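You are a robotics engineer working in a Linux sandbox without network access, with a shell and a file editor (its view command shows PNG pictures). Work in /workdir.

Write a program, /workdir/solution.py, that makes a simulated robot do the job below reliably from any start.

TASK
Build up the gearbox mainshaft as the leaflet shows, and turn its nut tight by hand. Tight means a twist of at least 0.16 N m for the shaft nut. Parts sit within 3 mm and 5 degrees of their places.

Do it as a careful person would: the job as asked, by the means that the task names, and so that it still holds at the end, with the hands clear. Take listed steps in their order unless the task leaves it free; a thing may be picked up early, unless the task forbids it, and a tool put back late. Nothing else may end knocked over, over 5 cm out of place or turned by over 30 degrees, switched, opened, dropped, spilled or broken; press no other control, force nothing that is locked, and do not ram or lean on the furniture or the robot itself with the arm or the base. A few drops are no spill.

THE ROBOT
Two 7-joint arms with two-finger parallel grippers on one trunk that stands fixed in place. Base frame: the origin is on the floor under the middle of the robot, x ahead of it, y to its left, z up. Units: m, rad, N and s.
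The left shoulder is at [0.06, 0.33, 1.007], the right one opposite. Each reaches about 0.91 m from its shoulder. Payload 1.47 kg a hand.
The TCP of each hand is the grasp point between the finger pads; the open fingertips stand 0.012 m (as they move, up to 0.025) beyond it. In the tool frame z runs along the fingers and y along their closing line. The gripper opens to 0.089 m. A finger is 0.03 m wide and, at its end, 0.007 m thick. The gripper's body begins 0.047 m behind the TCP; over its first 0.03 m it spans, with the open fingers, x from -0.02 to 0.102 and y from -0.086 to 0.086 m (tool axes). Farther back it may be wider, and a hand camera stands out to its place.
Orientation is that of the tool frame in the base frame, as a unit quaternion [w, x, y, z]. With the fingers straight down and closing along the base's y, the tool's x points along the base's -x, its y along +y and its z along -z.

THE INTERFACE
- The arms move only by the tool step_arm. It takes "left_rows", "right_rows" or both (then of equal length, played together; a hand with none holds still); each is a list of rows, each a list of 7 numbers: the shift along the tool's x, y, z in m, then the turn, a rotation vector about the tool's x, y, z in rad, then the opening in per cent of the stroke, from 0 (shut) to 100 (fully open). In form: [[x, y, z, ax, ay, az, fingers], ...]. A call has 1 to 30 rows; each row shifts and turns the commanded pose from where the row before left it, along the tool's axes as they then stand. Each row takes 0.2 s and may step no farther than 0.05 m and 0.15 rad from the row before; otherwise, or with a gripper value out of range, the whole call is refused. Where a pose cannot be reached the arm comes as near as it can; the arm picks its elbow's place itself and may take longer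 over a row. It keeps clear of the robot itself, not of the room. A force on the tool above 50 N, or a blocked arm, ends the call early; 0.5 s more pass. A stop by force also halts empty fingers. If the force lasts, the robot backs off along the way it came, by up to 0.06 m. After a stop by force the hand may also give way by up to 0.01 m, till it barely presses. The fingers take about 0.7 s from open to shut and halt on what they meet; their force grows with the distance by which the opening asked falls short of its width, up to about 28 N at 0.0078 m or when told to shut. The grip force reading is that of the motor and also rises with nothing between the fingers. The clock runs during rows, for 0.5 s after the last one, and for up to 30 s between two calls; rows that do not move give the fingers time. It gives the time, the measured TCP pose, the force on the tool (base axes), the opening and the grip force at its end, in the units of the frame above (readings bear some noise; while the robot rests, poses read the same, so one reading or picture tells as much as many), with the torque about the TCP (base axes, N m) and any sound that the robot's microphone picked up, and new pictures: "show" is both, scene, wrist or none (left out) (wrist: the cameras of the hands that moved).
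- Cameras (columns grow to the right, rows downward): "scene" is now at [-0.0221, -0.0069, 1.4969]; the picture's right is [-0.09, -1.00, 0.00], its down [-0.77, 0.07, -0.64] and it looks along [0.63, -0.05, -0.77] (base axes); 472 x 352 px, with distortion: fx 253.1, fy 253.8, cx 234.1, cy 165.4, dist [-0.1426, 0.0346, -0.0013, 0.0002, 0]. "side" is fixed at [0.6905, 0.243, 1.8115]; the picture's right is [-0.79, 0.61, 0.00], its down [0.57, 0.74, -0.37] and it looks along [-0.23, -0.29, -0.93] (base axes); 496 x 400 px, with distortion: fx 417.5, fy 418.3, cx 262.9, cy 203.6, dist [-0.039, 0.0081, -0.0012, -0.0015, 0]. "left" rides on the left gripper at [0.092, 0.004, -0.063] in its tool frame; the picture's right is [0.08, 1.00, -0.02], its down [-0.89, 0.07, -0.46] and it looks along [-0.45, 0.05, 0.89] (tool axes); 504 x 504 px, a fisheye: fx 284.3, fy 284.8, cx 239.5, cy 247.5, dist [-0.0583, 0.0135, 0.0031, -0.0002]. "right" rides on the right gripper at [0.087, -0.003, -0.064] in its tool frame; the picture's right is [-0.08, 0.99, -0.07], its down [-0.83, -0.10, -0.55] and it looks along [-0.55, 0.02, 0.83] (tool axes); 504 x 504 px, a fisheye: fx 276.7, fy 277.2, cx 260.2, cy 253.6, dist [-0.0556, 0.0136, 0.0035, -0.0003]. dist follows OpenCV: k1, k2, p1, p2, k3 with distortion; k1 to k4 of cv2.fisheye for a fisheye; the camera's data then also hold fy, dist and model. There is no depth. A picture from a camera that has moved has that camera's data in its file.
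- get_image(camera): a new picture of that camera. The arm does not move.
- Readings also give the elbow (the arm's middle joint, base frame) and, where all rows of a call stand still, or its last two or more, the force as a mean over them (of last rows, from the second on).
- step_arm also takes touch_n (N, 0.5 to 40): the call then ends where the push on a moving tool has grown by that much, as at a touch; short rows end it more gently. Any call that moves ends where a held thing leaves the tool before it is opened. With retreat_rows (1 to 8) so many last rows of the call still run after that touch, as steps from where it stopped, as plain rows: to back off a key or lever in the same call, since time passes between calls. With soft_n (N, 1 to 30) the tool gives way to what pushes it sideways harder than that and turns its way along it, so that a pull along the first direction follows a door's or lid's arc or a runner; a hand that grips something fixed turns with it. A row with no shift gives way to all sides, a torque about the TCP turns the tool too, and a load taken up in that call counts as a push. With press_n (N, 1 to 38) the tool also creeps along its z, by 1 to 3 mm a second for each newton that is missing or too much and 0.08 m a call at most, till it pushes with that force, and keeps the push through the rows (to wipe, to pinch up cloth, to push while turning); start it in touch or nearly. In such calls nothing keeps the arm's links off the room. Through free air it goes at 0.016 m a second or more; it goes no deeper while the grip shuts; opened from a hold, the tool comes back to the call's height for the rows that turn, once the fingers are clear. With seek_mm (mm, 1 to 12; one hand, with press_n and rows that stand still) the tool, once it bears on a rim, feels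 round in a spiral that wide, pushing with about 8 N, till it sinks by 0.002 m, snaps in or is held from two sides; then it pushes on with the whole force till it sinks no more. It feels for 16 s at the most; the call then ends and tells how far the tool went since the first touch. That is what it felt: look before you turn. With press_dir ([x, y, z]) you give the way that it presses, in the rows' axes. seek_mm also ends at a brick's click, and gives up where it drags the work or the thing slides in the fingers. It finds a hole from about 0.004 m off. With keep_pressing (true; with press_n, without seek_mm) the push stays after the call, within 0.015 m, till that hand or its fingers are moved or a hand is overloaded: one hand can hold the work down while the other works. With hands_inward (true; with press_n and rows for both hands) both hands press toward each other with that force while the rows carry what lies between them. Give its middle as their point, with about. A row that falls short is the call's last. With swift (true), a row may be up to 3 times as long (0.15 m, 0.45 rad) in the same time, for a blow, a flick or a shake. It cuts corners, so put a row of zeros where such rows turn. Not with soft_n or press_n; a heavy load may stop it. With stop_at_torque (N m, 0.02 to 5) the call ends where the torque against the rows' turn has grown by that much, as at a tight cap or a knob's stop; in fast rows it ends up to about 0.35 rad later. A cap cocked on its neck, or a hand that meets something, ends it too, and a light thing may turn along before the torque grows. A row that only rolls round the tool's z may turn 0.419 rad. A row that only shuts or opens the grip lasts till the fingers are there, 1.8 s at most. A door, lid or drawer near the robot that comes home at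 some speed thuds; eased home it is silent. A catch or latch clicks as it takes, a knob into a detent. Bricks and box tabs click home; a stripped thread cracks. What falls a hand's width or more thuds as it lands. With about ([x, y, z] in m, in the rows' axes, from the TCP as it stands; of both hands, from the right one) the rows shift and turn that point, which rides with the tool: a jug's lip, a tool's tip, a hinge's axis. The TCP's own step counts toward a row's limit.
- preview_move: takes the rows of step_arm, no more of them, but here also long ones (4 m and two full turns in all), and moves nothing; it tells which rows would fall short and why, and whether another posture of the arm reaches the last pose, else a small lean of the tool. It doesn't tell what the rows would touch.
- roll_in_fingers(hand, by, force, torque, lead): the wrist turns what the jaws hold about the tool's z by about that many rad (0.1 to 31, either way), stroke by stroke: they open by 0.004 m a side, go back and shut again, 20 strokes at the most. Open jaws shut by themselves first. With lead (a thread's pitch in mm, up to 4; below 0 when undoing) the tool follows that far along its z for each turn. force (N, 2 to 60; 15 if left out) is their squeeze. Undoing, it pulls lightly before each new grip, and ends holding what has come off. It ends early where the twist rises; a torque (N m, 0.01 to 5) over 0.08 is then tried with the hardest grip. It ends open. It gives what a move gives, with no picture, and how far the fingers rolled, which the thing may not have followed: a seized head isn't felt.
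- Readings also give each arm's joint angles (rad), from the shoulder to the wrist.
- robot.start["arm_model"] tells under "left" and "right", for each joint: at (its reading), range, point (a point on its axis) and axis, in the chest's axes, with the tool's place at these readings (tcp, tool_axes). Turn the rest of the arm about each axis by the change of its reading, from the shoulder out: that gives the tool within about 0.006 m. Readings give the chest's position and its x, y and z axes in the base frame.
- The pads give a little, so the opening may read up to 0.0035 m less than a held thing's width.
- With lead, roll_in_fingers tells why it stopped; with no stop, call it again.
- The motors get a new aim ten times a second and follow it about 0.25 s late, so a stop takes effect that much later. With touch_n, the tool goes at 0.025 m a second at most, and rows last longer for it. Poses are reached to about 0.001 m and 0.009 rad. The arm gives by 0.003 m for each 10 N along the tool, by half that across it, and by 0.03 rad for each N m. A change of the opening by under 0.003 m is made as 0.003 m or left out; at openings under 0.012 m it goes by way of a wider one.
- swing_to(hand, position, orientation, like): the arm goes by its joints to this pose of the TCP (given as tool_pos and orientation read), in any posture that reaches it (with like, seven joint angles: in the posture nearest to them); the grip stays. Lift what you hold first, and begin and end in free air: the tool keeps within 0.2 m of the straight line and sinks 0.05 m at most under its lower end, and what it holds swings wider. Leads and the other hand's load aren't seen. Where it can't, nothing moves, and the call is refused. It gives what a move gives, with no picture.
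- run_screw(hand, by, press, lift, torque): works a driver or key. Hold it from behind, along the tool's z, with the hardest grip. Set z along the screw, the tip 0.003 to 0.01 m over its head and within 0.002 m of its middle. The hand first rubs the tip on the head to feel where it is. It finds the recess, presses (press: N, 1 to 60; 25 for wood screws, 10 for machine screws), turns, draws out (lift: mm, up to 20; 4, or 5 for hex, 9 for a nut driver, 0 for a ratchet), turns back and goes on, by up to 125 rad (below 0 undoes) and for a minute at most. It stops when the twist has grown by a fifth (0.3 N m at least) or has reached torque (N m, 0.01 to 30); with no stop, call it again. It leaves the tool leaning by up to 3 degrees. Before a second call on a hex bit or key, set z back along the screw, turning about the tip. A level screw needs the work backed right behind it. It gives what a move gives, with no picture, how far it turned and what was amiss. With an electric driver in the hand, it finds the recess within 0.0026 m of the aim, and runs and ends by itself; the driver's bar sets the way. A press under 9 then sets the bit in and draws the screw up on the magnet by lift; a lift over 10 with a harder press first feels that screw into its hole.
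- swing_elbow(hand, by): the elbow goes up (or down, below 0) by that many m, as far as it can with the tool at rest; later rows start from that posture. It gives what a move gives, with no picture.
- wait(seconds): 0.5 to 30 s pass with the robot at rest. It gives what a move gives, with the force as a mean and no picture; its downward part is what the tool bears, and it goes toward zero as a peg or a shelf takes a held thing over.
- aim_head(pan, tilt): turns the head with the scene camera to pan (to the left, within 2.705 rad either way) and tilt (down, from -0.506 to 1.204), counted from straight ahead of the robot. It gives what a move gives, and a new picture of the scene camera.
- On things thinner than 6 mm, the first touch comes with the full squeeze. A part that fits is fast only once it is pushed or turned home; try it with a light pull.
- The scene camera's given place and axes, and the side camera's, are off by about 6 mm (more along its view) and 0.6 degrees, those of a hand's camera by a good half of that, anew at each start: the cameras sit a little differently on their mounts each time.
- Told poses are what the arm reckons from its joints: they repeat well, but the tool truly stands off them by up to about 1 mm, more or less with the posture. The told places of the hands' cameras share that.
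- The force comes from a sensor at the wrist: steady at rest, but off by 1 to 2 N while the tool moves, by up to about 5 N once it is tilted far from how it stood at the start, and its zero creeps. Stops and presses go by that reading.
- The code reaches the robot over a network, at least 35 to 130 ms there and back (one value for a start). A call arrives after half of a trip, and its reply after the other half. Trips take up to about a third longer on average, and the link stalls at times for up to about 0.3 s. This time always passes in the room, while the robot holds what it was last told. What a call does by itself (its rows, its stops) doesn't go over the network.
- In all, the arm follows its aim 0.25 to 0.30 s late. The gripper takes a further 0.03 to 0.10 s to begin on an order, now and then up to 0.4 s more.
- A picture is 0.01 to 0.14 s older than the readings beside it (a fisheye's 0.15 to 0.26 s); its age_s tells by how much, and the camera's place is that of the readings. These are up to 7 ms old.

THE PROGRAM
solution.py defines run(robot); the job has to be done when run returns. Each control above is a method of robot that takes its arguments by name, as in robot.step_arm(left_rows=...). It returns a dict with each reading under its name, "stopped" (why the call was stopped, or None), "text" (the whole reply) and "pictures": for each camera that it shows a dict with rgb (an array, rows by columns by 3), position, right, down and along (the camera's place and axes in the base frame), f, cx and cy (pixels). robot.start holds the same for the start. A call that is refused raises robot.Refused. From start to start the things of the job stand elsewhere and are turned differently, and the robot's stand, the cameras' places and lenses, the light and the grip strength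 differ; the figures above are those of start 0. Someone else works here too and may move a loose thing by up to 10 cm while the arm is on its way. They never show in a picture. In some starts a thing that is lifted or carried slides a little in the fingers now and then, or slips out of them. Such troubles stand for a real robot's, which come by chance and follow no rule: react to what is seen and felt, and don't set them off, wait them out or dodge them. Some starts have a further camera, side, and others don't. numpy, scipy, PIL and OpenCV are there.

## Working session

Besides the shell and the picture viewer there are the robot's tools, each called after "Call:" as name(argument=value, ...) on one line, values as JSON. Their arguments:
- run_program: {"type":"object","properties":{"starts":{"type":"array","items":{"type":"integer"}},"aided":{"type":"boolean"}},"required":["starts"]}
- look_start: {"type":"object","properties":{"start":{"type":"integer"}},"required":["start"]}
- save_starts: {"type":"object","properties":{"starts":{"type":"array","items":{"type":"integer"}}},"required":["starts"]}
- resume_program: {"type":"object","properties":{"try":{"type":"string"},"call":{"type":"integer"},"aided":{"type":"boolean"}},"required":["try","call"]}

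Start 0 reads:
clock: 0.0
left_tool_pos: [0.3699, 0.13, 1.1445]
left_orientation: [0.0, -0.001, 1.0, -0.001]
left_contact_force: [0.0, 0.0, 0.0]
left_wrist_torque: [0.0, 0.0, 0.0]
left_grip_width: 0.0889
left_gripper_force: 0.1
left_joint angles: [0.836, -0.344, -0.202, 1.868, -0.066, 1.611, -2.498]
left_elbow: [0.034, 0.374, 1.3]
right_tool_pos: [0.3275, -0.215, 1.1715]
right_orientation: [-0.001, 0.0, 1.0, -0.001]
right_contact_force: [0.0, 0.0, 0.0]
right_wrist_torque: [0.0, 0.0, 0.0]
right_grip_width: 0.0889
right_gripper_force: 0.1
right_joint angles: [1.175, -0.653, -0.443, 1.941, -0.271, 1.799, -2.389]
right_elbow: [0.0271, -0.468, 1.2689]
chest position: [0.0, -0.0001, 1.007]
chest axes: [[1.0, 0.0004, 0.0], [-0.0004, 1.0, 0.0], [0.0, 0.0, 1.0]]
head pan, tilt: [-0.086, 0.883]
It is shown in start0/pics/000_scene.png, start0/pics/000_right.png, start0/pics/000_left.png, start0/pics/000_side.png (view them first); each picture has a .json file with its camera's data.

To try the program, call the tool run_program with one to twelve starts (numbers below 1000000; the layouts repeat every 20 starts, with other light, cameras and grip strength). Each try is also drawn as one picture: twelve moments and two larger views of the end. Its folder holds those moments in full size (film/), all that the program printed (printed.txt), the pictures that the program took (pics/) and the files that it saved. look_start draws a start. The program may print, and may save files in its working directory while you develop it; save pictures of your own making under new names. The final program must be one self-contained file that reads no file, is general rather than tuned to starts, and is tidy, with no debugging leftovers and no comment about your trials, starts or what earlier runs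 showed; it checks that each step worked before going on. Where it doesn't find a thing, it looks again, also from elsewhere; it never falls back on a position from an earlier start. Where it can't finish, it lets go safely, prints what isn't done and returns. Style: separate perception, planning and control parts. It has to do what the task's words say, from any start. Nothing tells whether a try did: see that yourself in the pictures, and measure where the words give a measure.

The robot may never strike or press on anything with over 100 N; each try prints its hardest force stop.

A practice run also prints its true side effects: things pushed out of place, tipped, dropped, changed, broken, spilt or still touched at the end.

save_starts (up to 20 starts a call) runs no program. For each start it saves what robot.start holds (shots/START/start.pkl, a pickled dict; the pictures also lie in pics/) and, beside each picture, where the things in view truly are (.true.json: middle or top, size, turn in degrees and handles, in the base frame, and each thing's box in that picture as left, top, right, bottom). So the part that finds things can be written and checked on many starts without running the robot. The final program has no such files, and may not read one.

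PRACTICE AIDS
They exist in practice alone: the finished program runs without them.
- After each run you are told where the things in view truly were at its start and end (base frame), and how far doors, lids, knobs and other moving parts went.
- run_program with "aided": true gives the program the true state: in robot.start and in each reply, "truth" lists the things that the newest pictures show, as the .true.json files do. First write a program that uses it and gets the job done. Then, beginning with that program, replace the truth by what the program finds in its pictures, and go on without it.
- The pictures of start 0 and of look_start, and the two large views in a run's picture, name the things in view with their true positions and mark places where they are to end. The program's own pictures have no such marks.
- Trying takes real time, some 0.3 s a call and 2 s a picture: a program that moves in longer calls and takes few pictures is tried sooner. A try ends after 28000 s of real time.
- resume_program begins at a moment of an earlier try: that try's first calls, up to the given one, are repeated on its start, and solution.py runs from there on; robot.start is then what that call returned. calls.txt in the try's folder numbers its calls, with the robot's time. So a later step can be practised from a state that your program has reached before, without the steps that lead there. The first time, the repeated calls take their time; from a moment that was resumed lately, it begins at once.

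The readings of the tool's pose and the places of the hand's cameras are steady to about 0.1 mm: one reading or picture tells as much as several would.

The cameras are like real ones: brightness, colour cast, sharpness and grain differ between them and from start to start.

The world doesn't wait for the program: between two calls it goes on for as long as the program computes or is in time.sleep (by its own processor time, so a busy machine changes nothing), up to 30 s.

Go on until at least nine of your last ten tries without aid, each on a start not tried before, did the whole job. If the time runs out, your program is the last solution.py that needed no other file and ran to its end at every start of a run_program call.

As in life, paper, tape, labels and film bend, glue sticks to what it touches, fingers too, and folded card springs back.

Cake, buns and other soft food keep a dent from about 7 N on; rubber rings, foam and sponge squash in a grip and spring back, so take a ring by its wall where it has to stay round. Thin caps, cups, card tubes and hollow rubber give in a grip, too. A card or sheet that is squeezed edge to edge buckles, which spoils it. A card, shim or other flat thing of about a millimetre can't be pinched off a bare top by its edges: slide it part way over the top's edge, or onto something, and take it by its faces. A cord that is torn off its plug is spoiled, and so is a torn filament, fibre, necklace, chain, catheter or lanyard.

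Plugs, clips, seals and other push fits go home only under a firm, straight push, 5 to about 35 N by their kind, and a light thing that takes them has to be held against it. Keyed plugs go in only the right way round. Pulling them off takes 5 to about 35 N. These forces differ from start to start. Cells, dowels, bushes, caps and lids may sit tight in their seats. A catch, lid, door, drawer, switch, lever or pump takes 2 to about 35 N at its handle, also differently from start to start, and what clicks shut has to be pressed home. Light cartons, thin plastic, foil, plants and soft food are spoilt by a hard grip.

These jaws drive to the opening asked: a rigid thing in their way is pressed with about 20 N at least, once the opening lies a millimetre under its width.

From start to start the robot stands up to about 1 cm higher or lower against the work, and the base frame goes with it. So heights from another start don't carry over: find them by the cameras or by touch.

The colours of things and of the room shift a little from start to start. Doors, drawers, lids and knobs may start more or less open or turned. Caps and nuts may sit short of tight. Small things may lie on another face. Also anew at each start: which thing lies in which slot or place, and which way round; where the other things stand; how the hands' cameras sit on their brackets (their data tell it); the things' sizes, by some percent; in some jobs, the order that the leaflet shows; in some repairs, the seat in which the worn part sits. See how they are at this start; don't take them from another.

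```bash
cd /workdir; ls -laR . | head -50; cat start0/pics/*.json; nproc; python3 -c "import cv2,scipy,numpy;print(cv2.__version__,scipy.__version__,numpy.__version__)"
```

```text
.:
total 16
drwxr-xr-x  4 agent agent 4096 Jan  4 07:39 .
drwxr-xr-x 22 root  root  4096 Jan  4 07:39 ..
drwxr-xr-x  2 agent agent 4096 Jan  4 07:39 pics
drwxr-xr-x  3 agent agent 4096 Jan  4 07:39 start0

./pics:
total 8
drwxr-xr-x 2 agent agent 4096 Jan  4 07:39 .
drwxr-xr-x 4 agent agent 4096 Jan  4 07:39 ..

./start0:
total 12
drwxr-xr-x 3 agent agent 4096 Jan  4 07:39 .
drwxr-xr-x 4 agent agent 4096 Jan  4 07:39 ..
drwxr-xr-x 2 agent agent 4096 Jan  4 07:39 pics

./start0/pics:
total 1408
drwxr-xr-x 2 agent agent   4096 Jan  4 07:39 .
drwxr-xr-x 3 agent agent   4096 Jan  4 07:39 ..
-rw-r--r-- 1 agent agent    274 Jan  1  1970 000_left.json
-rw-r--r-- 1 agent agent 400110 Jan  1  1970 000_left.png
-rw-r--r-- 1 agent agent    276 Jan  1  1970 000_right.json
-rw-r--r-- 1 agent agent 384953 Jan  1  1970 000_right.png
-rw-r--r-- 1 agent agent    280 Jan  1  1970 000_scene.json
-rw-r--r-- 1 agent agent 289604 Jan  1  1970 000_scene.png
-rw-r--r-- 1 agent agent    276 Jan  1  1970 000_side.json
-rw-r--r-- 1 agent agent 336896 Jan  1  1970 000_side.png
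{"position": [0.2778, 0.1339, 1.2075], "right": [-0.0863, 0.9961, 0.014], "down": [0.8866, 0.0703, 0.4572], "along": [0.4544, 0.0519, -0.8893], "f": 284.3, "cx": 239.5, "cy": 247.5, "fy": 284.8, "dist": [-0.0583, 0.0135, 0.0031, -0.0002], "model": "fisheye", "age_s": 0.243}{"position": [0.2399, -0.2181, 1.2355], "right": [0.0771, 0.9947, 0.0681], "down": [0.8303, -0.1019, 0.5478], "along": [0.5519, 0.0144, -0.8338], "f": 276.7, "cx": 260.2, "cy": 253.6, "fy": 277.2, "dist": [-0.0556, 0.0136, 0.0035, -0.0003], "model": "fisheye", "age_s": 0.208}{"position": [-0.0221, -0.0069, 1.4969], "right": [-0.0856, -0.9963, 0.0], "down": [-0.7695, 0.0661, -0.6352], "along": [0.6329, -0.0544, -0.7724], "f": 253.1, "cx": 234.1, "cy": 165.4, "fy": 253.8, "dist": [-0.1426, 0.0346, -0.0013, 0.0002, 0], "model": "radial", "age_s": 0.023}{"position": [0.6905, 0.243, 1.8115], "right": [-0.7914, 0.6113, 0.0], "down": [0.5682, 0.7356, -0.3689], "along": [-0.2255, -0.2919, -0.9295], "f": 417.5, "cx": 262.9, "cy": 203.6, "fy": 418.3, "dist": [-0.039, 0.0081, -0.0012, -0.0015, 0], "model": "radial", "age_s": 0.031}2
4.12.0 1.16.1 2.3.5
```

View /workdir/start0/pics/000_scene.png

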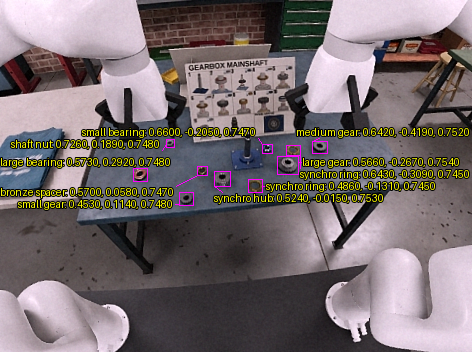

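View /workdir/start0/pics/000_right.png

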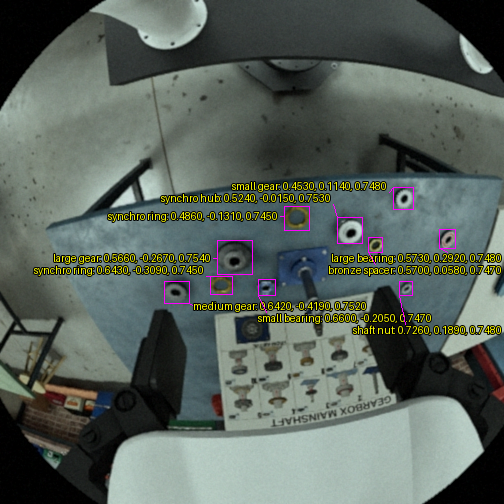

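View /workdir/start0/pics/000_left.png

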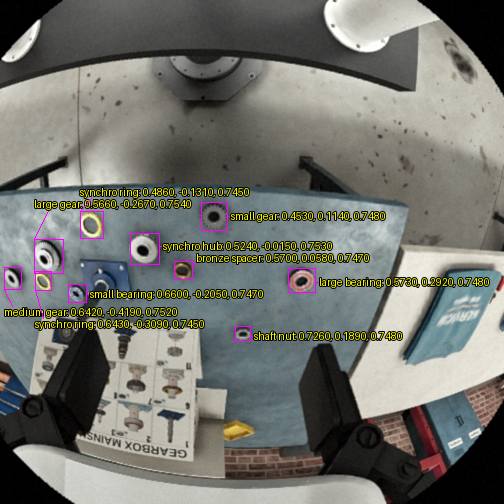

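View /workdir/start0/pics/000_side.png

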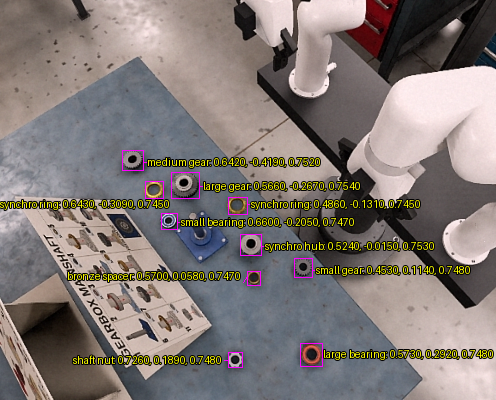

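Call:
save_starts(starts=[0,1,2,3,4,5,6,7,8,9,10,11,12,13,14,15,16,17,18,19])

```text
shots/0: start.pkl, pics/000_scene.true.json, pics/000_right.true.json, pics/000_left.true.json, pics/000_side.true.json
shots/1: start.pkl, pics/000_scene.true.json, pics/000_right.true.json, pics/000_left.true.json, pics/000_side.true.json
shots/2: start.pkl, pics/000_scene.true.json, pics/000_right.true.json, pics/000_left.true.json, pics/000_side.true.json
shots/3: start.pkl, pics/000_scene.true.json, pics/000_right.true.json, pics/000_left.true.json, pics/000_side.true.json
shots/4: start.pkl, pics/000_scene.true.json, pics/000_right.true.json, pics/000_left.true.json, pics/000_side.true.json
shots/5: start.pkl, pics/000_scene.true.json, pics/000_right.true.json, pics/000_left.true.json, pics/000_side.true.json
shots/6: start.pkl, pics/000_scene.true.json, pics/000_right.true.json, pics/000_left.true.json, pics/000_side.true.json
shots/7: start.pkl, pics/000_scene.true.json, pics/000_right.true.json, pics/000_left.true.json, pics/000_side.true.json
shots/8: start.pkl, pics/000_scene.true.json, pics/000_right.true.json, pics/000_left.true.json, pics/000_side.true.json
shots/9: start.pkl, pics/000_scene.true.json, pics/000_right.true.json, pics/000_left.true.json, pics/000_side.true.json
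shots/10: start.pkl, pics/000_scene.true.json, pics/000_right.true.json, pics/000_left.true.json, pics/000_side.true.json
shots/11: start.pkl, pics/000_scene.true.json, pics/000_right.true.json, pics/000_left.true.json, pics/000_side.true.json
shots/12: start.pkl, pics/000_scene.true.json, pics/000_right.true.json, pics/000_left.true.json, pics/000_side.true.json
shots/13: start.pkl, pics/000_scene.true.json, pics/000_right.true.json, pics/000_left.true.json, pics/000_side.true.json
shots/14: start.pkl, pics/000_scene.true.json, pics/000_right.true.json, pics/000_left.true.json, pics/000_side.true.json
shots/15: start.pkl, pics/000_scene.true.json, pics/000_right.true.json, pics/000_left.true.json, pics/000_side.true.json
shots/16: start.pkl, pics/000_scene.true.json, pics/000_right.true.json, pics/000_left.true.json, pics/000_side.true.json
shots/17: start.pkl, pics/000_scene.true.json, pics/000_right.true.json, pics/000_left.true.json, pics/000_side.true.json
shots/18: start.pkl, pics/000_scene.true.json, pics/000_right.true.json, pics/000_left.true.json, pics/000_side.true.json
shots/19: start.pkl, pics/000_scene.true.json, pics/000_right.true.json, pics/000_left.true.json, pics/000_side.true.json
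```

```bash
cd /workdir; ls -R shots/0; cat shots/0/pics/000_scene.true.json; python3 -c "
import pickle
d=pickle.load(open('shots/0/start.pkl','rb'))
for k,v in d.items():
    if k!='pictures': print(k,':',v)
for k,v in d['pictures'].items():
    print(k,{a:(b if a!='rgb' else b.shape) for a,b in v.items()})
"
```

```text
shots/0:
pics
start.pkl

shots/0/pics:
000_left.json
000_left.png
000_left.true.json
000_right.json
000_right.png
000_right.true.json
000_scene.json
000_scene.png
000_scene.true.json
000_side.json
000_side.png
000_side.true.json
{"time_s": 0.0, "things": [{"name": "large bearing", "centre": [0.573, 0.292, 0.748], "size": [0.05, 0.05, 0.014], "yaw": 165.0, "tilt": 0, "foot_top_z": [0.741, 0.756], "box": [133, 168, 147, 181]}, {"name": "large gear", "centre": [0.566, -0.267, 0.754], "size": [0.075, 0.075, 0.025], "yaw": 69.0, "tilt": 0, "foot_top_z": [0.741, 0.766], "box": [277, 156, 298, 174]}, {"name": "synchro hub", "centre": [0.524, -0.015, 0.753], "size": [0.056, 0.056, 0.024], "yaw": 173.0, "tilt": 0, "foot_top_z": [0.741, 0.765], "box": [214, 171, 230, 186]}, {"name": "medium gear", "centre": [0.642, -0.419, 0.752], "size": [0.055, 0.055, 0.021], "yaw": 76.0, "tilt": 0, "foot_top_z": [0.741, 0.762], "box": [312, 141, 327, 153]}, {"name": "bronze spacer", "centre": [0.57, 0.058, 0.747], "size": [0.034, 0.034, 0.012], "yaw": 49.0, "tilt": 0, "foot_top_z": [0.741, 0.753], "box": [197, 166, 207, 175]}, {"name": "small gear", "centre": [0.453, 0.114, 0.748], "size": [0.044, 0.044, 0.013], "yaw": 10.0, "tilt": 0, "foot_top_z": [0.741, 0.755], "box": [179, 192, 193, 205]}, {"name": "small bearing", "centre": [0.66, -0.205, 0.747], "size": [0.04, 0.04, 0.012], "yaw": 107.0, "tilt": 0, "foot_top_z": [0.741, 0.753], "box": [262, 144, 272, 153]}, {"name":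 "synchro ring", "centre": [0.486, -0.131, 0.745], "size": [0.05, 0.05, 0.008], "yaw": 129.0, "tilt": 0, "foot_top_z": [0.741, 0.749], "box": [248, 179, 262, 192]}, {"name": "synchro ring", "centre": [0.643, -0.309, 0.745], "size": [0.05, 0.05, 0.008], "yaw": -148.0, "tilt": 0, "foot_top_z": [0.741, 0.749], "box": [286, 145, 300, 155]}, {"name": "shaft nut", "centre": [0.726, 0.189, 0.748], "size": [0.034, 0.034, 0.012], "yaw": -156.0, "tilt": 0, "foot_top_z": [0.741, 0.754], "box": [166, 139, 174, 147]}]}stopped : None
text : clock: 0.0
left_tool_pos: [0.3699, 0.13, 1.1445]
left_orientation: [0.0, -0.001, 1.0, -0.001]
left_contact_force: [0.0, 0.0, 0.0]
left_wrist_torque: [0.0, 0.0, 0.0]
left_grip_width: 0.0889
left_gripper_force: 0.1
left_joint angles: [0.836, -0.344, -0.202, 1.868, -0.066, 1.611, -2.498]
left_elbow: [0.034, 0.374, 1.3]
right_tool_pos: [0.3275, -0.215, 1.1715]
right_orientation: [-0.001, 0.0, 1.0, -0.001]
right_contact_force: [0.0, 0.0, 0.0]
right_wrist_torque: [0.0, 0.0, 0.0]
right_grip_width: 0.0889
right_gripper_force: 0.1
right_joint angles: [1.175, -0.653, -0.443, 1.941, -0.271, 1.799, -2.389]
right_elbow: [0.0271, -0.468, 1.2689]
chest position: [0.0, -0.0001, 1.007]
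chest axes: [[1.0, 0.0004, 0.0], [-0.0004, 1.0, 0.0], [0.0, 0.0, 1.0]]
head pan, tilt: [-0.086, 0.883]
clock : 0.0
left_tool_pos : [0.3699, 0.13, 1.1445]
left_orientation : [0.0, -0.001, 1.0, -0.001]
left_contact_force : [0.0, 0.0, 0.0]
left_wrist_torque : [0.0, 0.0, 0.0]
left_grip_width : 0.0889
left_gripper_force : 0.1
left_joint angles : [0.836, -0.344, -0.202, 1.868, -0.066, 1.611, -2.498]
left_elbow : [0.034, 0.374, 1.3]
right_tool_pos : [0.3275, -0.215, 1.1715]
right_orientation : [-0.001, 0.0, 1.0, -0.001]
right_contact_force : [0.0, 0.0, 0.0]
right_wrist_torque : [0.0, 0.0, 0.0]
right_grip_width : 0.0889
right_gripper_force : 0.1
right_joint angles : [1.175, -0.653, -0.443, 1.941, -0.271, 1.799, -2.389]
right_elbow : [0.0271, -0.468, 1.2689]
chest position : [0.0, -0.0001, 1.007]
chest axes : [[1.0, 0.0004, 0.0], [-0.0004, 1.0, 0.0], [0.0, 0.0, 1.0]]
head pan, tilt : [-0.086, 0.883]
arm_model : {'left': {'at': [0.83619, -0.34348, -0.20316, 1.86715, -0.0672, 1.61042, -2.49826], 'range': [[-3.05433, 3.05433], [-2.02458, 2.05949], [-3.05433, 3.05433], [-0.05236, 3.15905], [-3.05433, 3.05433], [-1.65806, 3.10669], [-3.05433, 3.05433]], 'point': [[0.06, 0.33, 0.0], [0.06, 0.33, 0.0], [-0.0061, 0.4032, 0.2759], [0.0342, 0.3744, 0.2932], [0.309, 0.1756, 0.3843], [0.309, 0.1756, 0.3843], [0.3698, 0.13, 0.2873]], 'axis': [[0.0, 0.0, -1.0], [0.7421, 0.6703, 0.0], [0.2257, -0.2499, -0.9416], [0.5995, 0.7975, -0.0679], [-0.8004, 0.5982, -0.0404], [0.5987, 0.801, -0.0009], [0.0, 0.0011, 1.0]], 'slides': [False, False, False, False, False, False, False], 'tcp': [0.3698, 0.1298, 0.1375], 'tool_axes': [[-1.0, -0.0015, 0.0], [-0.0015, 1.0, -0.0011], [0.0, -0.0011, -1.0]]}, 'right': {'at': [1.17496, -0.65258, -0.44314, 1.94046, -0.2707, 1.79874, -2.38866], 'range': [[-3.05433, 3.05433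], [-2.02458, 2.05949], [-3.05433, 3.05433], [-0.05236, 3.15905], [-3.05433, 3.05433], [-1.65806, 3.10669], [-3.05433, 3.05433]], 'point': [[0.06, -0.33, 0.0], [0.06, -0.33, 0.0], [-0.0086, -0.4942, 0.2328], [0.0267, -0.4681, 0.2616], [0.2723, -0.2666, 0.4113], [0.2723, -0.2666, 0.4113], [0.3277, -0.2148, 0.3141]], 'axis': [[0.0, 0.0, 1.0], [-0.9227, 0.3855, 0.0], [-0.2341, -0.5603, 0.7945], [-0.7022, 0.6627, 0.2604], [0.7116, 0.6658, 0.2245], [-0.6832, 0.7302, -0.0002], [-0.001, -0.0012, -1.0]], 'slides': [False, False, False, False, False, False, False], 'tcp': [0.3276, -0.215, 0.1644], 'tool_axes': [[-1.0, 0.0008, 0.001], [0.0008, 1.0, -0.0012], [-0.001, -0.0012, -1.0]]}}
scene {'position': array([-0.0221, -0.0069,  1.4969]), 'right': array([-0.0856, -0.9963,  0.    ]), 'down': array([-0.7695,  0.0661, -0.6352]), 'along': array([ 0.6329, -0.0544, -0.7724]), 'f': 253.1, 'cx': 234.1, 'cy': 165.4, 'fy': 253.8, 'dist': array([-0.1426,  0.0346, -0.0013,  0.0002,  0.    ]), 'model': 'radial', 'age_s': 0.023, 'rgb': (352, 472, 3)}
right {'position': array([ 0.2399, -0.2181,  1.2355]), 'right': array([0.0771, 0.9947, 0.0681]), 'down': array([ 0.8303, -0.1019,  0.5478]), 'along': array([ 0.5519,  0.0144, -0.8338]), 'f': 276.7, 'cx': 260.2, 'cy': 253.6, 'fy': 277.2, 'dist': array([-0.0556,  0.0136,  0.0035, -0.0003]), 'model': 'fisheye', 'age_s': 0.208, 'rgb': (504, 504, 3)}
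left {'position': array([0.2778, 0.1339, 1.2075]), 'right': array([-0.0863,  0.9961,  0.014 ]), 'down': array([0.8866, 0.0703, 0.4572]), 'along': array([ 0.4544,  0.0519, -0.8893]), 'f': 284.3, 'cx': 239.5, 'cy': 247.5, 'fy': 284.8, 'dist': array([-0.0583,  0.0135,  0.0031, -0.0002]), 'model': 'fisheye', 'age_s': 0.243, 'rgb': (504, 504, 3)}
side {'position': array([0.6905, 0.243 , 1.8115]), 'right': array([-0.7914,  0.6113,  0.    ]), 'down': array([ 0.5682,  0.7356, -0.3689]), 'along': array([-0.2255, -0.2919, -0.9295]), 'f': 417.5, 'cx': 262.9, 'cy': 203.6, 'fy': 418.3, 'dist': array([-0.039 ,  0.0081, -0.0012, -0.0015,  0.    ]), 'model': 'radial', 'age_s': 0.031, 'rgb': (400, 496, 3)}
```

```bash
cd /workdir; mkdir -p dev; cat > dev/sum.py <<'E'
import pickle,json,glob,numpy as np,cv2
ims=[]
for s in range(20):
    d=pickle.load(open(f'shots/{s}/start.pkl','rb'))
    th={}
    for f in glob.glob(f'shots/{s}/pics/*.true.json'):
        for t in json.load(open(f))['things']:
            th[(t['name'],tuple(t['centre']))]=t
    print(s,d['left_tool_pos'],d['right_tool_pos'],d['head pan, tilt'],list(d['pictures']))
    for k,t in sorted(th.items()):
        print('   ',t['name'],t['centre'],t['size'],t['yaw'],t['tilt'],t['foot_top_z'],{a:b for a,b in t.items() if a not in('name','centre','size','yaw','tilt','foot_top_z','box')})
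    ims.append(cv2.resize(d['pictures']['scene']['rgb'],(472,352)))
for j in range(2):
  cv2.imwrite(f'dev/scenes{j}.png',np.vstack([np.hstack(ims[j*8+i*4:j*8+i*4+4]) for i in range(3)])[:,:,::-1])
E
python3 dev/sum.py
```

```text
0 [0.3699, 0.13, 1.1445] [0.3275, -0.215, 1.1715] [-0.086, 0.883] ['scene', 'right', 'left', 'side']
    bronze spacer [0.57, 0.058, 0.747] [0.034, 0.034, 0.012] 49.0 0 [0.741, 0.753] {}
    large bearing [0.573, 0.292, 0.748] [0.05, 0.05, 0.014] 165.0 0 [0.741, 0.756] {}
    large gear [0.566, -0.267, 0.754] [0.075, 0.075, 0.025] 69.0 0 [0.741, 0.766] {}
    medium gear [0.642, -0.419, 0.752] [0.055, 0.055, 0.021] 76.0 0 [0.741, 0.762] {}
    shaft nut [0.726, 0.189, 0.748] [0.034, 0.034, 0.012] -156.0 0 [0.741, 0.754] {}
    small bearing [0.66, -0.205, 0.747] [0.04, 0.04, 0.012] 107.0 0 [0.741, 0.753] {}
    small gear [0.453, 0.114, 0.748] [0.044, 0.044, 0.013] 10.0 0 [0.741, 0.755] {}
    synchro hub [0.524, -0.015, 0.753] [0.056, 0.056, 0.024] 173.0 0 [0.741, 0.765] {}
    synchro ring [0.486, -0.131, 0.745] [0.05, 0.05, 0.008] 129.0 0 [0.741, 0.749] {}
    synchro ring [0.643, -0.309, 0.745] [0.05, 0.05, 0.008] -148.0 0 [0.741, 0.749] {}
1 [0.3522, 0.1713, 1.1491] [0.4206, -0.193, 1.0886] [0.093, 0.935] ['scene', 'right', 'left', 'side']
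    bronze spacer [0.412, 0.03, 0.739] [0.034, 0.034, 0.012] 150.0 0 [0.733, 0.745] {}
    large bearing [0.44, -0.05, 0.741] [0.05, 0.05, 0.014] 3.0 0 [0.733, 0.748] {}
    large gear [0.394, 0.3, 0.746] [0.076, 0.076, 0.025] -90.0 0 [0.733, 0.758] {}
    medium gear [0.641, -0.226, 0.744] [0.055, 0.055, 0.021] 98.0 0 [0.733, 0.755] {}
    shaft nut [0.489, 0.267, 0.74] [0.034, 0.034, 0.013] 173.0 0 [0.733, 0.746] {}
    small bearing [0.472, -0.211, 0.739] [0.04, 0.04, 0.012] -127.0 0 [0.733, 0.745] {}
    small gear [0.551, 0.165, 0.74] [0.045, 0.045, 0.013] -56.0 0 [0.733, 0.747] {}
    synchro hub [0.525, -0.081, 0.745] [0.056, 0.056, 0.024] 73.0 0 [0.733, 0.757] {}
    synchro ring [0.566, 0.405, 0.737] [0.05, 0.05, 0.008] 176.0 0 [0.733, 0.741] {}
    synchro ring [0.631, -0.028, 0.737] [0.05, 0.05, 0.008] 11.0 0 [0.733, 0.741] {}
2 [0.3159, 0.2322, 1.1694] [0.3698, -0.1286, 1.1217] [0.082, 0.929] ['scene', 'right', 'left', 'side']
    bronze spacer [0.556, -0.277, 0.748] [0.034, 0.034, 0.012] 110.0 0 [0.743, 0.754] {}
    large bearing [0.413, 0.243, 0.75] [0.05, 0.05, 0.014] -164.0 0 [0.743, 0.757] {}
    large gear [0.504, 0.253, 0.755] [0.076, 0.076, 0.025] 167.0 0 [0.742, 0.768] {}
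    medium gear [0.373, 0.354, 0.753] [0.055, 0.055, 0.021] 113.0 0 [0.742, 0.764] {}
    shaft nut [0.628, -0.179, 0.749] [0.034, 0.034, 0.013] 132.0 0 [0.742, 0.755] {}
    small bearing [0.422, 0.067, 0.748] [0.041, 0.041, 0.012] -116.0 0 [0.743, 0.754] {}
    small gear [0.51, -0.099, 0.749] [0.045, 0.045, 0.014] 103.0 0 [0.742, 0.756] {}
    synchro hub [0.564, -0.009, 0.754] [0.056, 0.056, 0.024] -38.0 0 [0.743, 0.766] {}
    synchro ring [0.434, -0.024, 0.746] [0.05, 0.05, 0.008] 61.0 0 [0.742, 0.75] {}
    synchro ring [0.45, 0.357, 0.746] [0.05, 0.05, 0.008] -53.0 0 [0.742, 0.75] {}
3 [0.3383, 0.1973, 1.1957] [0.3852, -0.0727, 1.1829] [0.03, 0.684] ['scene', 'right', 'left', 'side']
    bronze spacer [0.682, -0.094, 0.749] [0.034, 0.034, 0.012] 64.0 0 [0.743, 0.755] {}
    large bearing [0.596, 0.321, 0.751] [0.051, 0.051, 0.015] 146.0 0 [0.743, 0.758] {}
    large gear [0.662, 0.003, 0.756] [0.077, 0.077, 0.026] 103.0 0 [0.743, 0.769] {}
    medium gear [0.722, -0.208, 0.754] [0.057, 0.057, 0.022] -123.0 0 [0.743, 0.765] {}
    shaft nut [0.529, 0.385, 0.75] [0.035, 0.035, 0.013] 160.0 0 [0.743, 0.756] {}
    small bearing [0.488, 0.218, 0.749] [0.041, 0.041, 0.012] -77.0 0 [0.743, 0.755] {}
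    small gear [0.735, 0.449, 0.75] [0.046, 0.046, 0.014] 147.0 0 [0.743, 0.757] {}
    synchro hub [0.633, 0.217, 0.756] [0.057, 0.057, 0.024] -44.0 0 [0.743, 0.768] {}
    synchro ring [0.52, 0.024, 0.747] [0.051, 0.051, 0.008] -46.0 0 [0.743, 0.751] {}
    synchro ring [0.549, -0.196, 0.747] [0.051, 0.051, 0.008] -68.0 0 [0.743, 0.751] {}
4 [0.4457, 0.4345, 1.1275] [0.391, -0.0227, 1.164] [0.22, 0.901] ['scene', 'right', 'left', 'side']
    bronze spacer [0.692, -0.06, 0.751] [0.034, 0.034, 0.012] -24.0 0 [0.745, 0.756] {}
    large bearing [0.564, 0.29, 0.752] [0.051, 0.051, 0.015] -171.0 0 [0.745, 0.759] {}
    large gear [0.603, 0.014, 0.757] [0.077, 0.077, 0.025] -118.0 0 [0.745, 0.77] {}
    medium gear [0.637, 0.225, 0.755] [0.056, 0.056, 0.022] -75.0 0 [0.745, 0.766] {}
    shaft nut [0.476, 0.372, 0.751] [0.034, 0.034, 0.013] -132.0 0 [0.745, 0.757] {}
    small bearing [0.576, -0.139, 0.751] [0.041, 0.041, 0.012] -33.0 0 [0.745, 0.756] {}
    small gear [0.468, 0.036, 0.752] [0.045, 0.045, 0.014] -48.0 0 [0.745, 0.758] {}
    synchro hub [0.53, 0.519, 0.757] [0.057, 0.057, 0.024] 63.0 0 [0.745, 0.769] {}
    synchro ring [0.39, 0.199, 0.749] [0.051, 0.051, 0.008] -65.0 0 [0.745, 0.753] {}
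    synchro ring [0.475, 0.218, 0.749] [0.051, 0.051, 0.008] 35.0 0 [0.745, 0.753] {}
5 [0.4084, 0.2173, 1.1002] [0.3801, -0.0965, 1.0905] [0.138, 0.972] ['scene', 'right', 'left', 'side']
    bronze spacer [0.322, 0.426, 0.748] [0.033, 0.033, 0.011] 15.0 0 [0.742, 0.754] {}
    large bearing [0.447, 0.251, 0.749] [0.049, 0.049, 0.014] -162.0 0 [0.742, 0.756] {}
    large gear [0.408, 0.085, 0.754] [0.074, 0.074, 0.025] -100.0 0 [0.742, 0.767] {}
    mainshaft leaflet [0.72, 0.034, 0.874] [0.417, 0.191, 0.264] -74.0 0 [0.742, 1.006] {}
    medium gear [0.436, -0.156, 0.753] [0.054, 0.054, 0.021] 15.0 0 [0.742, 0.763] {}
    shaft nut [0.609, -0.18, 0.748] [0.033, 0.033, 0.012] 97.0 0 [0.742, 0.754] {}
    small bearing [0.335, 0.054, 0.748] [0.04, 0.04, 0.011] 108.0 0 [0.742, 0.754] {}
    small gear [0.492, -0.082, 0.749] [0.044, 0.044, 0.013] -35.0 0 [0.742, 0.755] {}
    synchro hub [0.403, -0.053, 0.754] [0.055, 0.055, 0.023] 130.0 0 [0.742, 0.765] {}
    synchro ring [0.495, -0.365, 0.746] [0.049, 0.049, 0.008] 100.0 0 [0.742, 0.75] {}
    synchro ring [0.589, -0.269, 0.746] [0.049, 0.049, 0.008] 168.0 0 [0.742, 0.75] {}
6 [0.3098, 0.2394, 1.1728] [0.3182, -0.0378, 1.1491] [0.15, 0.86] ['scene', 'right', 'left', 'side']
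    bronze spacer [0.691, -0.292, 0.744] [0.034, 0.034, 0.012] -158.0 0 [0.738, 0.749] {}
    large bearing [0.578, 0.357, 0.745] [0.051, 0.051, 0.015] -43.0 0 [0.738, 0.752] {}
    large gear [0.643, -0.075, 0.75] [0.077, 0.077, 0.026] -112.0 0 [0.738, 0.763] {}
    medium gear [0.557, -0.139, 0.749] [0.056, 0.056, 0.022] -34.0 0 [0.738, 0.759] {}
    shaft nut [0.463, 0.156, 0.744] [0.035, 0.035, 0.013] 79.0 0 [0.738, 0.75] {}
    small bearing [0.5, 0.306, 0.744] [0.041, 0.041, 0.012] 84.0 0 [0.738, 0.749] {}
    small gear [0.635, 0.014, 0.745] [0.046, 0.046, 0.014] -163.0 0 [0.738, 0.751] {}
    synchro hub [0.569, 0.185, 0.75] [0.057, 0.057, 0.024] 47.0 0 [0.738, 0.762] {}
    synchro ring [0.461, 0.439, 0.742] [0.051, 0.051, 0.008] 152.0 0 [0.738, 0.746] {}
    synchro ring [0.691, -0.173, 0.742] [0.051, 0.051, 0.008] -145.0 0 [0.738, 0.746] {}
7 [0.3611, 0.151, 1.0858] [0.3917, -0.2458, 1.0729] [0.059, 1.011] ['scene', 'right', 'left', 'side']
    bronze spacer [0.556, -0.277, 0.742] [0.033, 0.033, 0.011] 144.0 0 [0.737, 0.748] {}
    large bearing [0.372, -0.18, 0.744] [0.049, 0.049, 0.014] 36.0 0 [0.737, 0.751] {}
    large gear [0.309, 0.308, 0.749] [0.073, 0.073, 0.024] 30.0 0 [0.737, 0.761] {}
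    mainshaft leaflet [0.637, 0.161, 0.862] [0.398, 0.183, 0.252] -77.0 0 [0.737, 0.988] {}
    medium gear [0.436, 0.317, 0.747] [0.054, 0.054, 0.021] 37.0 0 [0.737, 0.757] {}
    shaft nut [0.515, 0.477, 0.743] [0.033, 0.033, 0.012] 111.0 0 [0.737, 0.749] {}
    small bearing [0.363, -0.05, 0.742] [0.039, 0.039, 0.011] 107.0 0 [0.737, 0.748] {}
    small gear [0.429, -0.273, 0.743] [0.043, 0.043, 0.013] -131.0 0 [0.737, 0.75] {}
    synchro hub [0.462, -0.158, 0.748] [0.054, 0.054, 0.023] 76.0 0 [0.737, 0.76] {}
    synchro ring [0.402, 0.405, 0.74] [0.049, 0.049, 0.007] -124.0 0 [0.737, 0.744] {}
    synchro ring [0.431, 0.226, 0.74] [0.049, 0.049, 0.007] 172.0 0 [0.737, 0.744] {}
8 [0.3414, 0.1914, 1.1568] [0.3668, -0.1362, 1.0822] [0.136, 0.934] ['scene', 'right', 'left', 'side']
    bronze spacer [0.435, 0.129, 0.748] [0.033, 0.033, 0.011] 139.0 0 [0.743, 0.754] {}
    large bearing [0.372, 0.117, 0.75] [0.049, 0.049, 0.014] 85.0 0 [0.742, 0.757] {}
    large gear [0.609, -0.044, 0.755] [0.074, 0.074, 0.025] -103.0 0 [0.742, 0.767] {}
    medium gear [0.444, -0.056, 0.753] [0.055, 0.055, 0.021] -168.0 0 [0.742, 0.763] {}
    shaft nut [0.533, 0.156, 0.749] [0.033, 0.033, 0.012] 159.0 0 [0.742, 0.755] {}
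    small bearing [0.45, -0.284, 0.748] [0.04, 0.04, 0.011] 19.0 0 [0.743, 0.754] {}
    small gear [0.568, -0.13, 0.749] [0.044, 0.044, 0.013] -60.0 0 [0.743, 0.756] {}
    synchro hub [0.405, 0.339, 0.754] [0.055, 0.055, 0.023] 165.0 0 [0.742, 0.766] {}
    synchro ring [0.608, -0.188, 0.746] [0.049, 0.049, 0.008] 173.0 0 [0.743, 0.75] {}
    synchro ring [0.641, -0.335, 0.746] [0.049, 0.049, 0.008] 34.0 0 [0.743, 0.75] {}
9 [0.3338, 0.2048, 1.1584] [0.3536, -0.1701, 1.1142] [0.11, 0.932] ['scene', 'right', 'left', 'side']
    bronze spacer [0.526, -0.105, 0.747] [0.033, 0.033, 0.011] 165.0 0 [0.741, 0.753] {}
    large bearing [0.684, 0.317, 0.748] [0.049, 0.049, 0.014] 11.0 0 [0.741, 0.755] {}
    large gear [0.345, 0.222, 0.754] [0.074, 0.074, 0.025] 1.0 0 [0.741, 0.766] {}
    medium gear [0.561, -0.264, 0.752] [0.055, 0.055, 0.021] -9.0 0 [0.741, 0.762] {}
    shaft nut [0.417, 0.344, 0.747] [0.033, 0.033, 0.012] 22.0 0 [0.741, 0.754] {}
    small bearing [0.58, -0.083, 0.747] [0.04, 0.04, 0.011] 13.0 0 [0.741, 0.753] {}
    small gear [0.492, -0.212, 0.748] [0.044, 0.044, 0.013] 33.0 0 [0.741, 0.754] {}
    synchro hub [0.422, -0.116, 0.753] [0.055, 0.055, 0.023] -46.0 0 [0.741, 0.765] {}
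    synchro ring [0.383, -0.052, 0.745] [0.049, 0.049, 0.008] -132.0 0 [0.741, 0.749] {}
    synchro ring [0.43, 0.131, 0.745] [0.049, 0.049, 0.008] -123.0 0 [0.741, 0.749] {}
10 [0.3565, 0.1629, 1.1753] [0.3648, -0.1433, 1.1849] [-0.161, 0.99] ['scene', 'right', 'left', 'side']
    bronze spacer [0.375, -0.338, 0.745] [0.035, 0.035, 0.012] -83.0 0 [0.739, 0.751] {}
    large bearing [0.508, 0.086, 0.747] [0.052, 0.052, 0.015] -96.0 0 [0.739, 0.754] {}
    large gear [0.353, -0.213, 0.752] [0.078, 0.078, 0.026] 10.0 0 [0.739, 0.765] {}
    medium gear [0.346, -0.012, 0.75] [0.057, 0.057, 0.022] 90.0 0 [0.739, 0.761] {}
    shaft nut [0.481, -0.362, 0.746] [0.035, 0.035, 0.013] 149.0 0 [0.739, 0.752] {}
    small bearing [0.328, -0.118, 0.745] [0.042, 0.042, 0.012] 12.0 0 [0.739, 0.751] {}
    small gear [0.498, 0.006, 0.746] [0.046, 0.046, 0.014] -105.0 0 [0.739, 0.753] {}
    synchro hub [0.404, 0.053, 0.751] [0.058, 0.058, 0.025] -161.0 0 [0.739, 0.764] {}
    synchro ring [0.319, -0.376, 0.743] [0.052, 0.052, 0.008] 110.0 0 [0.739, 0.747] {}
    synchro ring [0.518, 0.29, 0.743] [0.052, 0.052, 0.008] -54.0 0 [0.739, 0.747] {}
11 [0.3524, 0.1708, 1.1808] [0.3476, -0.1814, 1.1014] [-0.033, 0.976] ['scene', 'right', 'left', 'side']
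    bronze spacer [0.428, 0.124, 0.743] [0.034, 0.034, 0.012] -136.0 0 [0.737, 0.749] {}
    large bearing [0.545, 0.122, 0.744] [0.05, 0.05, 0.014] 137.0 0 [0.737, 0.752] {}
    large gear [0.365, -0.286, 0.75] [0.076, 0.076, 0.025] -148.0 0 [0.737, 0.762] {}
    mainshaft leaflet [0.694, -0.087, 0.874] [0.435, 0.199, 0.275] -93.0 0 [0.737, 1.012] {}
    medium gear [0.351, 0.369, 0.748] [0.055, 0.055, 0.021] -156.0 0 [0.737, 0.758] {}
    shaft nut [0.521, -0.248, 0.743] [0.034, 0.034, 0.013] -51.0 0 [0.737, 0.75] {}
    small bearing [0.317, -0.412, 0.743] [0.041, 0.041, 0.012] 78.0 0 [0.737, 0.749] {}
    small gear [0.371, 0.053, 0.744] [0.045, 0.045, 0.014] 100.0 0 [0.737, 0.751] {}
    synchro hub [0.421, -0.162, 0.749] [0.056, 0.056, 0.024] -21.0 0 [0.737, 0.761] {}
    synchro ring [0.518, 0.368, 0.741] [0.05, 0.05, 0.008] 134.0 0 [0.737, 0.745] {}
    synchro ring [0.519, -0.142, 0.741] [0.05, 0.05, 0.008] 71.0 0 [0.737, 0.745] {}
12 [0.3555, 0.1635, 1.1161] [0.3612, -0.1519, 1.1179] [-0.155, 0.956] ['scene', 'right', 'left', 'side']
    bronze spacer [0.445, 0.033, 0.754] [0.034, 0.034, 0.012] -56.0 0 [0.748, 0.759] {}
    large bearing [0.485, 0.162, 0.755] [0.051, 0.051, 0.015] -98.0 0 [0.748, 0.762] {}
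    large gear [0.368, -0.238, 0.76] [0.077, 0.077, 0.026] -63.0 0 [0.748, 0.773] {}
    medium gear [0.363, 0.004, 0.758] [0.056, 0.056, 0.022] 90.0 0 [0.748, 0.769] {}
    shaft nut [0.449, -0.322, 0.754] [0.035, 0.035, 0.013] -138.0 0 [0.748, 0.76] {}
    small bearing [0.377, -0.066, 0.754] [0.041, 0.041, 0.012] 54.0 0 [0.748, 0.759] {}
    small gear [0.518, 0.081, 0.755] [0.046, 0.046, 0.014] 72.0 0 [0.748, 0.761] {}
    synchro hub [0.544, -0.397, 0.76] [0.057, 0.057, 0.024] 85.0 0 [0.748, 0.772] {}
    synchro ring [0.554, -0.176, 0.752] [0.051, 0.051, 0.008] 110.0 0 [0.748, 0.756] {}
    synchro ring [0.704, 0.192, 0.752] [0.051, 0.051, 0.008] 109.0 0 [0.748, 0.756] {}
13 [0.3635, 0.1446, 1.1499] [0.3653, -0.1411, 1.1116] [0.086, 0.972] ['scene', 'right', 'left', 'side']
    bronze spacer [0.545, -0.227, 0.754] [0.035, 0.035, 0.012] 161.0 0 [0.748, 0.76] {}
    large bearing [0.401, 0.325, 0.756] [0.052, 0.052, 0.015] 94.0 0 [0.748, 0.763] {}
    large gear [0.427, 0.106, 0.761] [0.078, 0.078, 0.026] 15.0 0 [0.748, 0.774] {}
    mainshaft leaflet [0.674, 0.012, 0.886] [0.436, 0.2, 0.275] -85.0 0 [0.748, 1.024] {}
    medium gear [0.381, -0.057, 0.759] [0.057, 0.057, 0.022] -39.0 0 [0.748, 0.77] {}
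    shaft nut [0.665, 0.311, 0.755] [0.035, 0.035, 0.013] -9.0 0 [0.748, 0.761] {}
    small bearing [0.456, -0.295, 0.754] [0.042, 0.042, 0.012] 117.0 0 [0.748, 0.76] {}
    small gear [0.456, -0.128, 0.755] [0.046, 0.046, 0.014] 7.0 0 [0.748, 0.762] {}
    synchro hub [0.332, 0.059, 0.76] [0.057, 0.057, 0.024] -50.0 0 [0.748, 0.773] {}
    synchro ring [0.375, -0.239, 0.752] [0.052, 0.052, 0.008] 136.0 0 [0.748, 0.756] {}
    synchro ring [0.403, 0.23, 0.752] [0.052, 0.052, 0.008] 175.0 0 [0.748, 0.756] {}
14 [0.3821, 0.0859, 1.1761] [0.3376, -0.1986, 1.152] [-0.091, 0.929] ['scene', 'right', 'left', 'side']
    bronze spacer [0.429, -0.441, 0.751] [0.033, 0.033, 0.011] 97.0 0 [0.745, 0.756] {}
    large bearing [0.413, -0.086, 0.752] [0.049, 0.049, 0.014] 71.0 0 [0.745, 0.759] {}
    large gear [0.382, -0.244, 0.757] [0.074, 0.074, 0.025] -18.0 0 [0.745, 0.77] {}
    medium gear [0.652, 0.093, 0.756] [0.054, 0.054, 0.021] 78.0 0 [0.745, 0.766] {}
    shaft nut [0.61, -0.245, 0.751] [0.033, 0.033, 0.012] -108.0 0 [0.745, 0.757] {}
    small bearing [0.495, -0.138, 0.751] [0.04, 0.04, 0.011] 104.0 0 [0.745, 0.756] {}
    small gear [0.589, 0.214, 0.752] [0.044, 0.044, 0.013] 55.0 0 [0.745, 0.758] {}
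    synchro hub [0.623, -0.138, 0.757] [0.055, 0.055, 0.023] 72.0 0 [0.745, 0.768] {}
    synchro ring [0.492, 0.292, 0.749] [0.049, 0.049, 0.008] 41.0 0 [0.745, 0.753] {}
    synchro ring [0.522, 0.073, 0.749] [0.049, 0.049, 0.008] -86.0 0 [0.745, 0.753] {}
15 [0.3743, 0.1152, 1.0967] [0.3182, -0.2282, 1.162] [-0.098, 0.885] ['scene', 'right', 'left', 'side']
    bronze spacer [0.614, -0.278, 0.745] [0.035, 0.035, 0.012] -111.0 0 [0.739, 0.751] {}
    large bearing [0.49, 0.075, 0.747] [0.052, 0.052, 0.015] -41.0 0 [0.739, 0.754] {}
    large gear [0.47, 0.204, 0.752] [0.078, 0.078, 0.026] 54.0 0 [0.739, 0.765] {}
    medium gear [0.557, 0.182, 0.75] [0.057, 0.057, 0.022] -75.0 0 [0.739, 0.761] {}
    shaft nut [0.722, 0.287, 0.746] [0.035, 0.035, 0.013] -140.0 0 [0.739, 0.752] {}
    small bearing [0.575, -0.205, 0.745] [0.042, 0.042, 0.012] 35.0 0 [0.739, 0.751] {}
    small gear [0.794, -0.367, 0.746] [0.046, 0.046, 0.014] -125.0 0 [0.739, 0.753] {}
    synchro hub [0.523, -0.087, 0.752] [0.058, 0.058, 0.025] -3.0 0 [0.739, 0.764] {}
    synchro ring [0.546, -0.418, 0.743] [0.052, 0.052, 0.008] 105.0 0 [0.739, 0.747] {}
    synchro ring [0.651, 0.045, 0.743] [0.052, 0.052, 0.008] 101.0 0 [0.739, 0.747] {}
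16 [0.3206, -0.0044, 1.1807] [0.4457, -0.4351, 1.1017] [-0.319, 0.897] ['scene', 'right', 'left', 'side']
    bronze spacer [0.713, 0.127, 0.741] [0.034, 0.034, 0.011] 97.0 0 [0.735, 0.747] {}
    large bearing [0.444, -0.483, 0.742] [0.05, 0.05, 0.014] 141.0 0 [0.735, 0.75] {}
    large gear [0.595, -0.039, 0.748] [0.075, 0.075, 0.025] -81.0 0 [0.735, 0.76] {}
    medium gear [0.606, 0.063, 0.746] [0.055, 0.055, 0.021] -61.0 0 [0.735, 0.756] {}
    shaft nut [0.492, 0.124, 0.742] [0.034, 0.034, 0.012] 120.0 0 [0.735, 0.748] {}
    small bearing [0.517, -0.397, 0.741] [0.04, 0.04, 0.011] -116.0 0 [0.735, 0.747] {}
    small gear [0.556, -0.211, 0.742] [0.044, 0.044, 0.013] 79.0 0 [0.735, 0.749] {}
    synchro hub [0.47, -0.254, 0.747] [0.056, 0.056, 0.024] -115.0 0 [0.735, 0.759] {}
    synchro ring [0.456, -0.01, 0.739] [0.05, 0.05, 0.008] -115.0 0 [0.735, 0.743] {}
    synchro ring [0.657, -0.507, 0.739] [0.05, 0.05, 0.008] -134.0 0 [0.735, 0.743] {}
17 [0.3844, 0.0783, 1.0789] [0.4034, -0.227, 1.1011] [-0.234, 0.845] ['scene', 'right', 'left', 'side']
    bronze spacer [0.678, 0.047, 0.745] [0.033, 0.033, 0.011] 93.0 0 [0.739, 0.751] {}
    large bearing [0.495, -0.493, 0.746] [0.05, 0.05, 0.014] -71.0 0 [0.739, 0.754] {}
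    large gear [0.595, -0.273, 0.752] [0.075, 0.075, 0.025] -118.0 0 [0.739, 0.764] {}
    medium gear [0.642, 0.152, 0.75] [0.055, 0.055, 0.021] -72.0 0 [0.739, 0.76] {}
    shaft nut [0.482, -0.297, 0.745] [0.034, 0.034, 0.012] -7.0 0 [0.739, 0.752] {}
    small bearing [0.71, 0.168, 0.745] [0.04, 0.04, 0.011] -34.0 0 [0.739, 0.751] {}
    small gear [0.654, -0.418, 0.746] [0.044, 0.044, 0.013] -126.0 0 [0.739, 0.753] {}
    synchro hub [0.524, -0.074, 0.751] [0.055, 0.055, 0.024] -68.0 0 [0.739, 0.763] {}
    synchro ring [0.58, 0.047, 0.743] [0.05, 0.05, 0.008] -84.0 0 [0.739, 0.747] {}
    synchro ring [0.671, -0.215, 0.743] [0.05, 0.05, 0.008] -120.0 0 [0.739, 0.747] {}
18 [0.3726, 0.2748, 1.1349] [0.3862, -0.0653, 1.1551] [-0.009, 0.969] ['scene', 'right', 'left', 'side']
    bronze spacer [0.528, 0.271, 0.753] [0.034, 0.034, 0.012] -98.0 0 [0.747, 0.759] {}
    large bearing [0.489, 0.121, 0.754] [0.051, 0.051, 0.015] -31.0 0 [0.747, 0.762] {}
    large gear [0.541, -0.095, 0.76] [0.077, 0.077, 0.026] 136.0 0 [0.747, 0.772] {}
    medium gear [0.424, 0.236, 0.758] [0.056, 0.056, 0.022] -150.0 0 [0.747, 0.769] {}
    shaft nut [0.463, -0.309, 0.753] [0.035, 0.035, 0.013] -87.0 0 [0.747, 0.76] {}
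    small bearing [0.588, -0.198, 0.753] [0.041, 0.041, 0.012] -43.0 0 [0.747, 0.759] {}
    small gear [0.386, -0.17, 0.754] [0.046, 0.046, 0.014] -160.0 0 [0.747, 0.761] {}
    synchro hub [0.385, 0.092, 0.759] [0.057, 0.057, 0.024] 127.0 0 [0.747, 0.771] {}
    synchro ring [0.334, 0.23, 0.751] [0.051, 0.051, 0.008] -106.0 0 [0.747, 0.755] {}
    synchro ring [0.434, -0.099, 0.751] [0.051, 0.051, 0.008] -178.0 0 [0.747, 0.755] {}
19 [0.3541, 0.1676, 1.1239] [0.3768, -0.1055, 1.1472] [0.066, 0.963] ['scene', 'right', 'left', 'side']
    bronze spacer [0.469, 0.096, 0.745] [0.035, 0.035, 0.012] 134.0 0 [0.739, 0.751] {}
    large bearing [0.41, -0.103, 0.747] [0.052, 0.052, 0.015] 149.0 0 [0.74, 0.754] {}
    large gear [0.612, -0.141, 0.752] [0.078, 0.078, 0.026] 75.0 0 [0.74, 0.765] {}
    medium gear [0.627, -0.28, 0.75] [0.057, 0.057, 0.022] -57.0 0 [0.739, 0.761] {}
    shaft nut [0.465, 0.207, 0.746] [0.035, 0.035, 0.013] 113.0 0 [0.74, 0.752] {}
    small bearing [0.346, 0.068, 0.745] [0.042, 0.042, 0.012] 18.0 0 [0.739, 0.751] {}
    small gear [0.541, -0.253, 0.746] [0.046, 0.046, 0.014] -170.0 0 [0.739, 0.753] {}
    synchro hub [0.362, -0.044, 0.752] [0.058, 0.058, 0.024] -140.0 0 [0.739, 0.764] {}
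    synchro ring [0.375, 0.328, 0.743] [0.052, 0.052, 0.008] -82.0 0 [0.74, 0.747] {}
    synchro ring [0.432, 0.021, 0.743] [0.052, 0.052, 0.008] -73.0 0 [0.74, 0.747] {}
```

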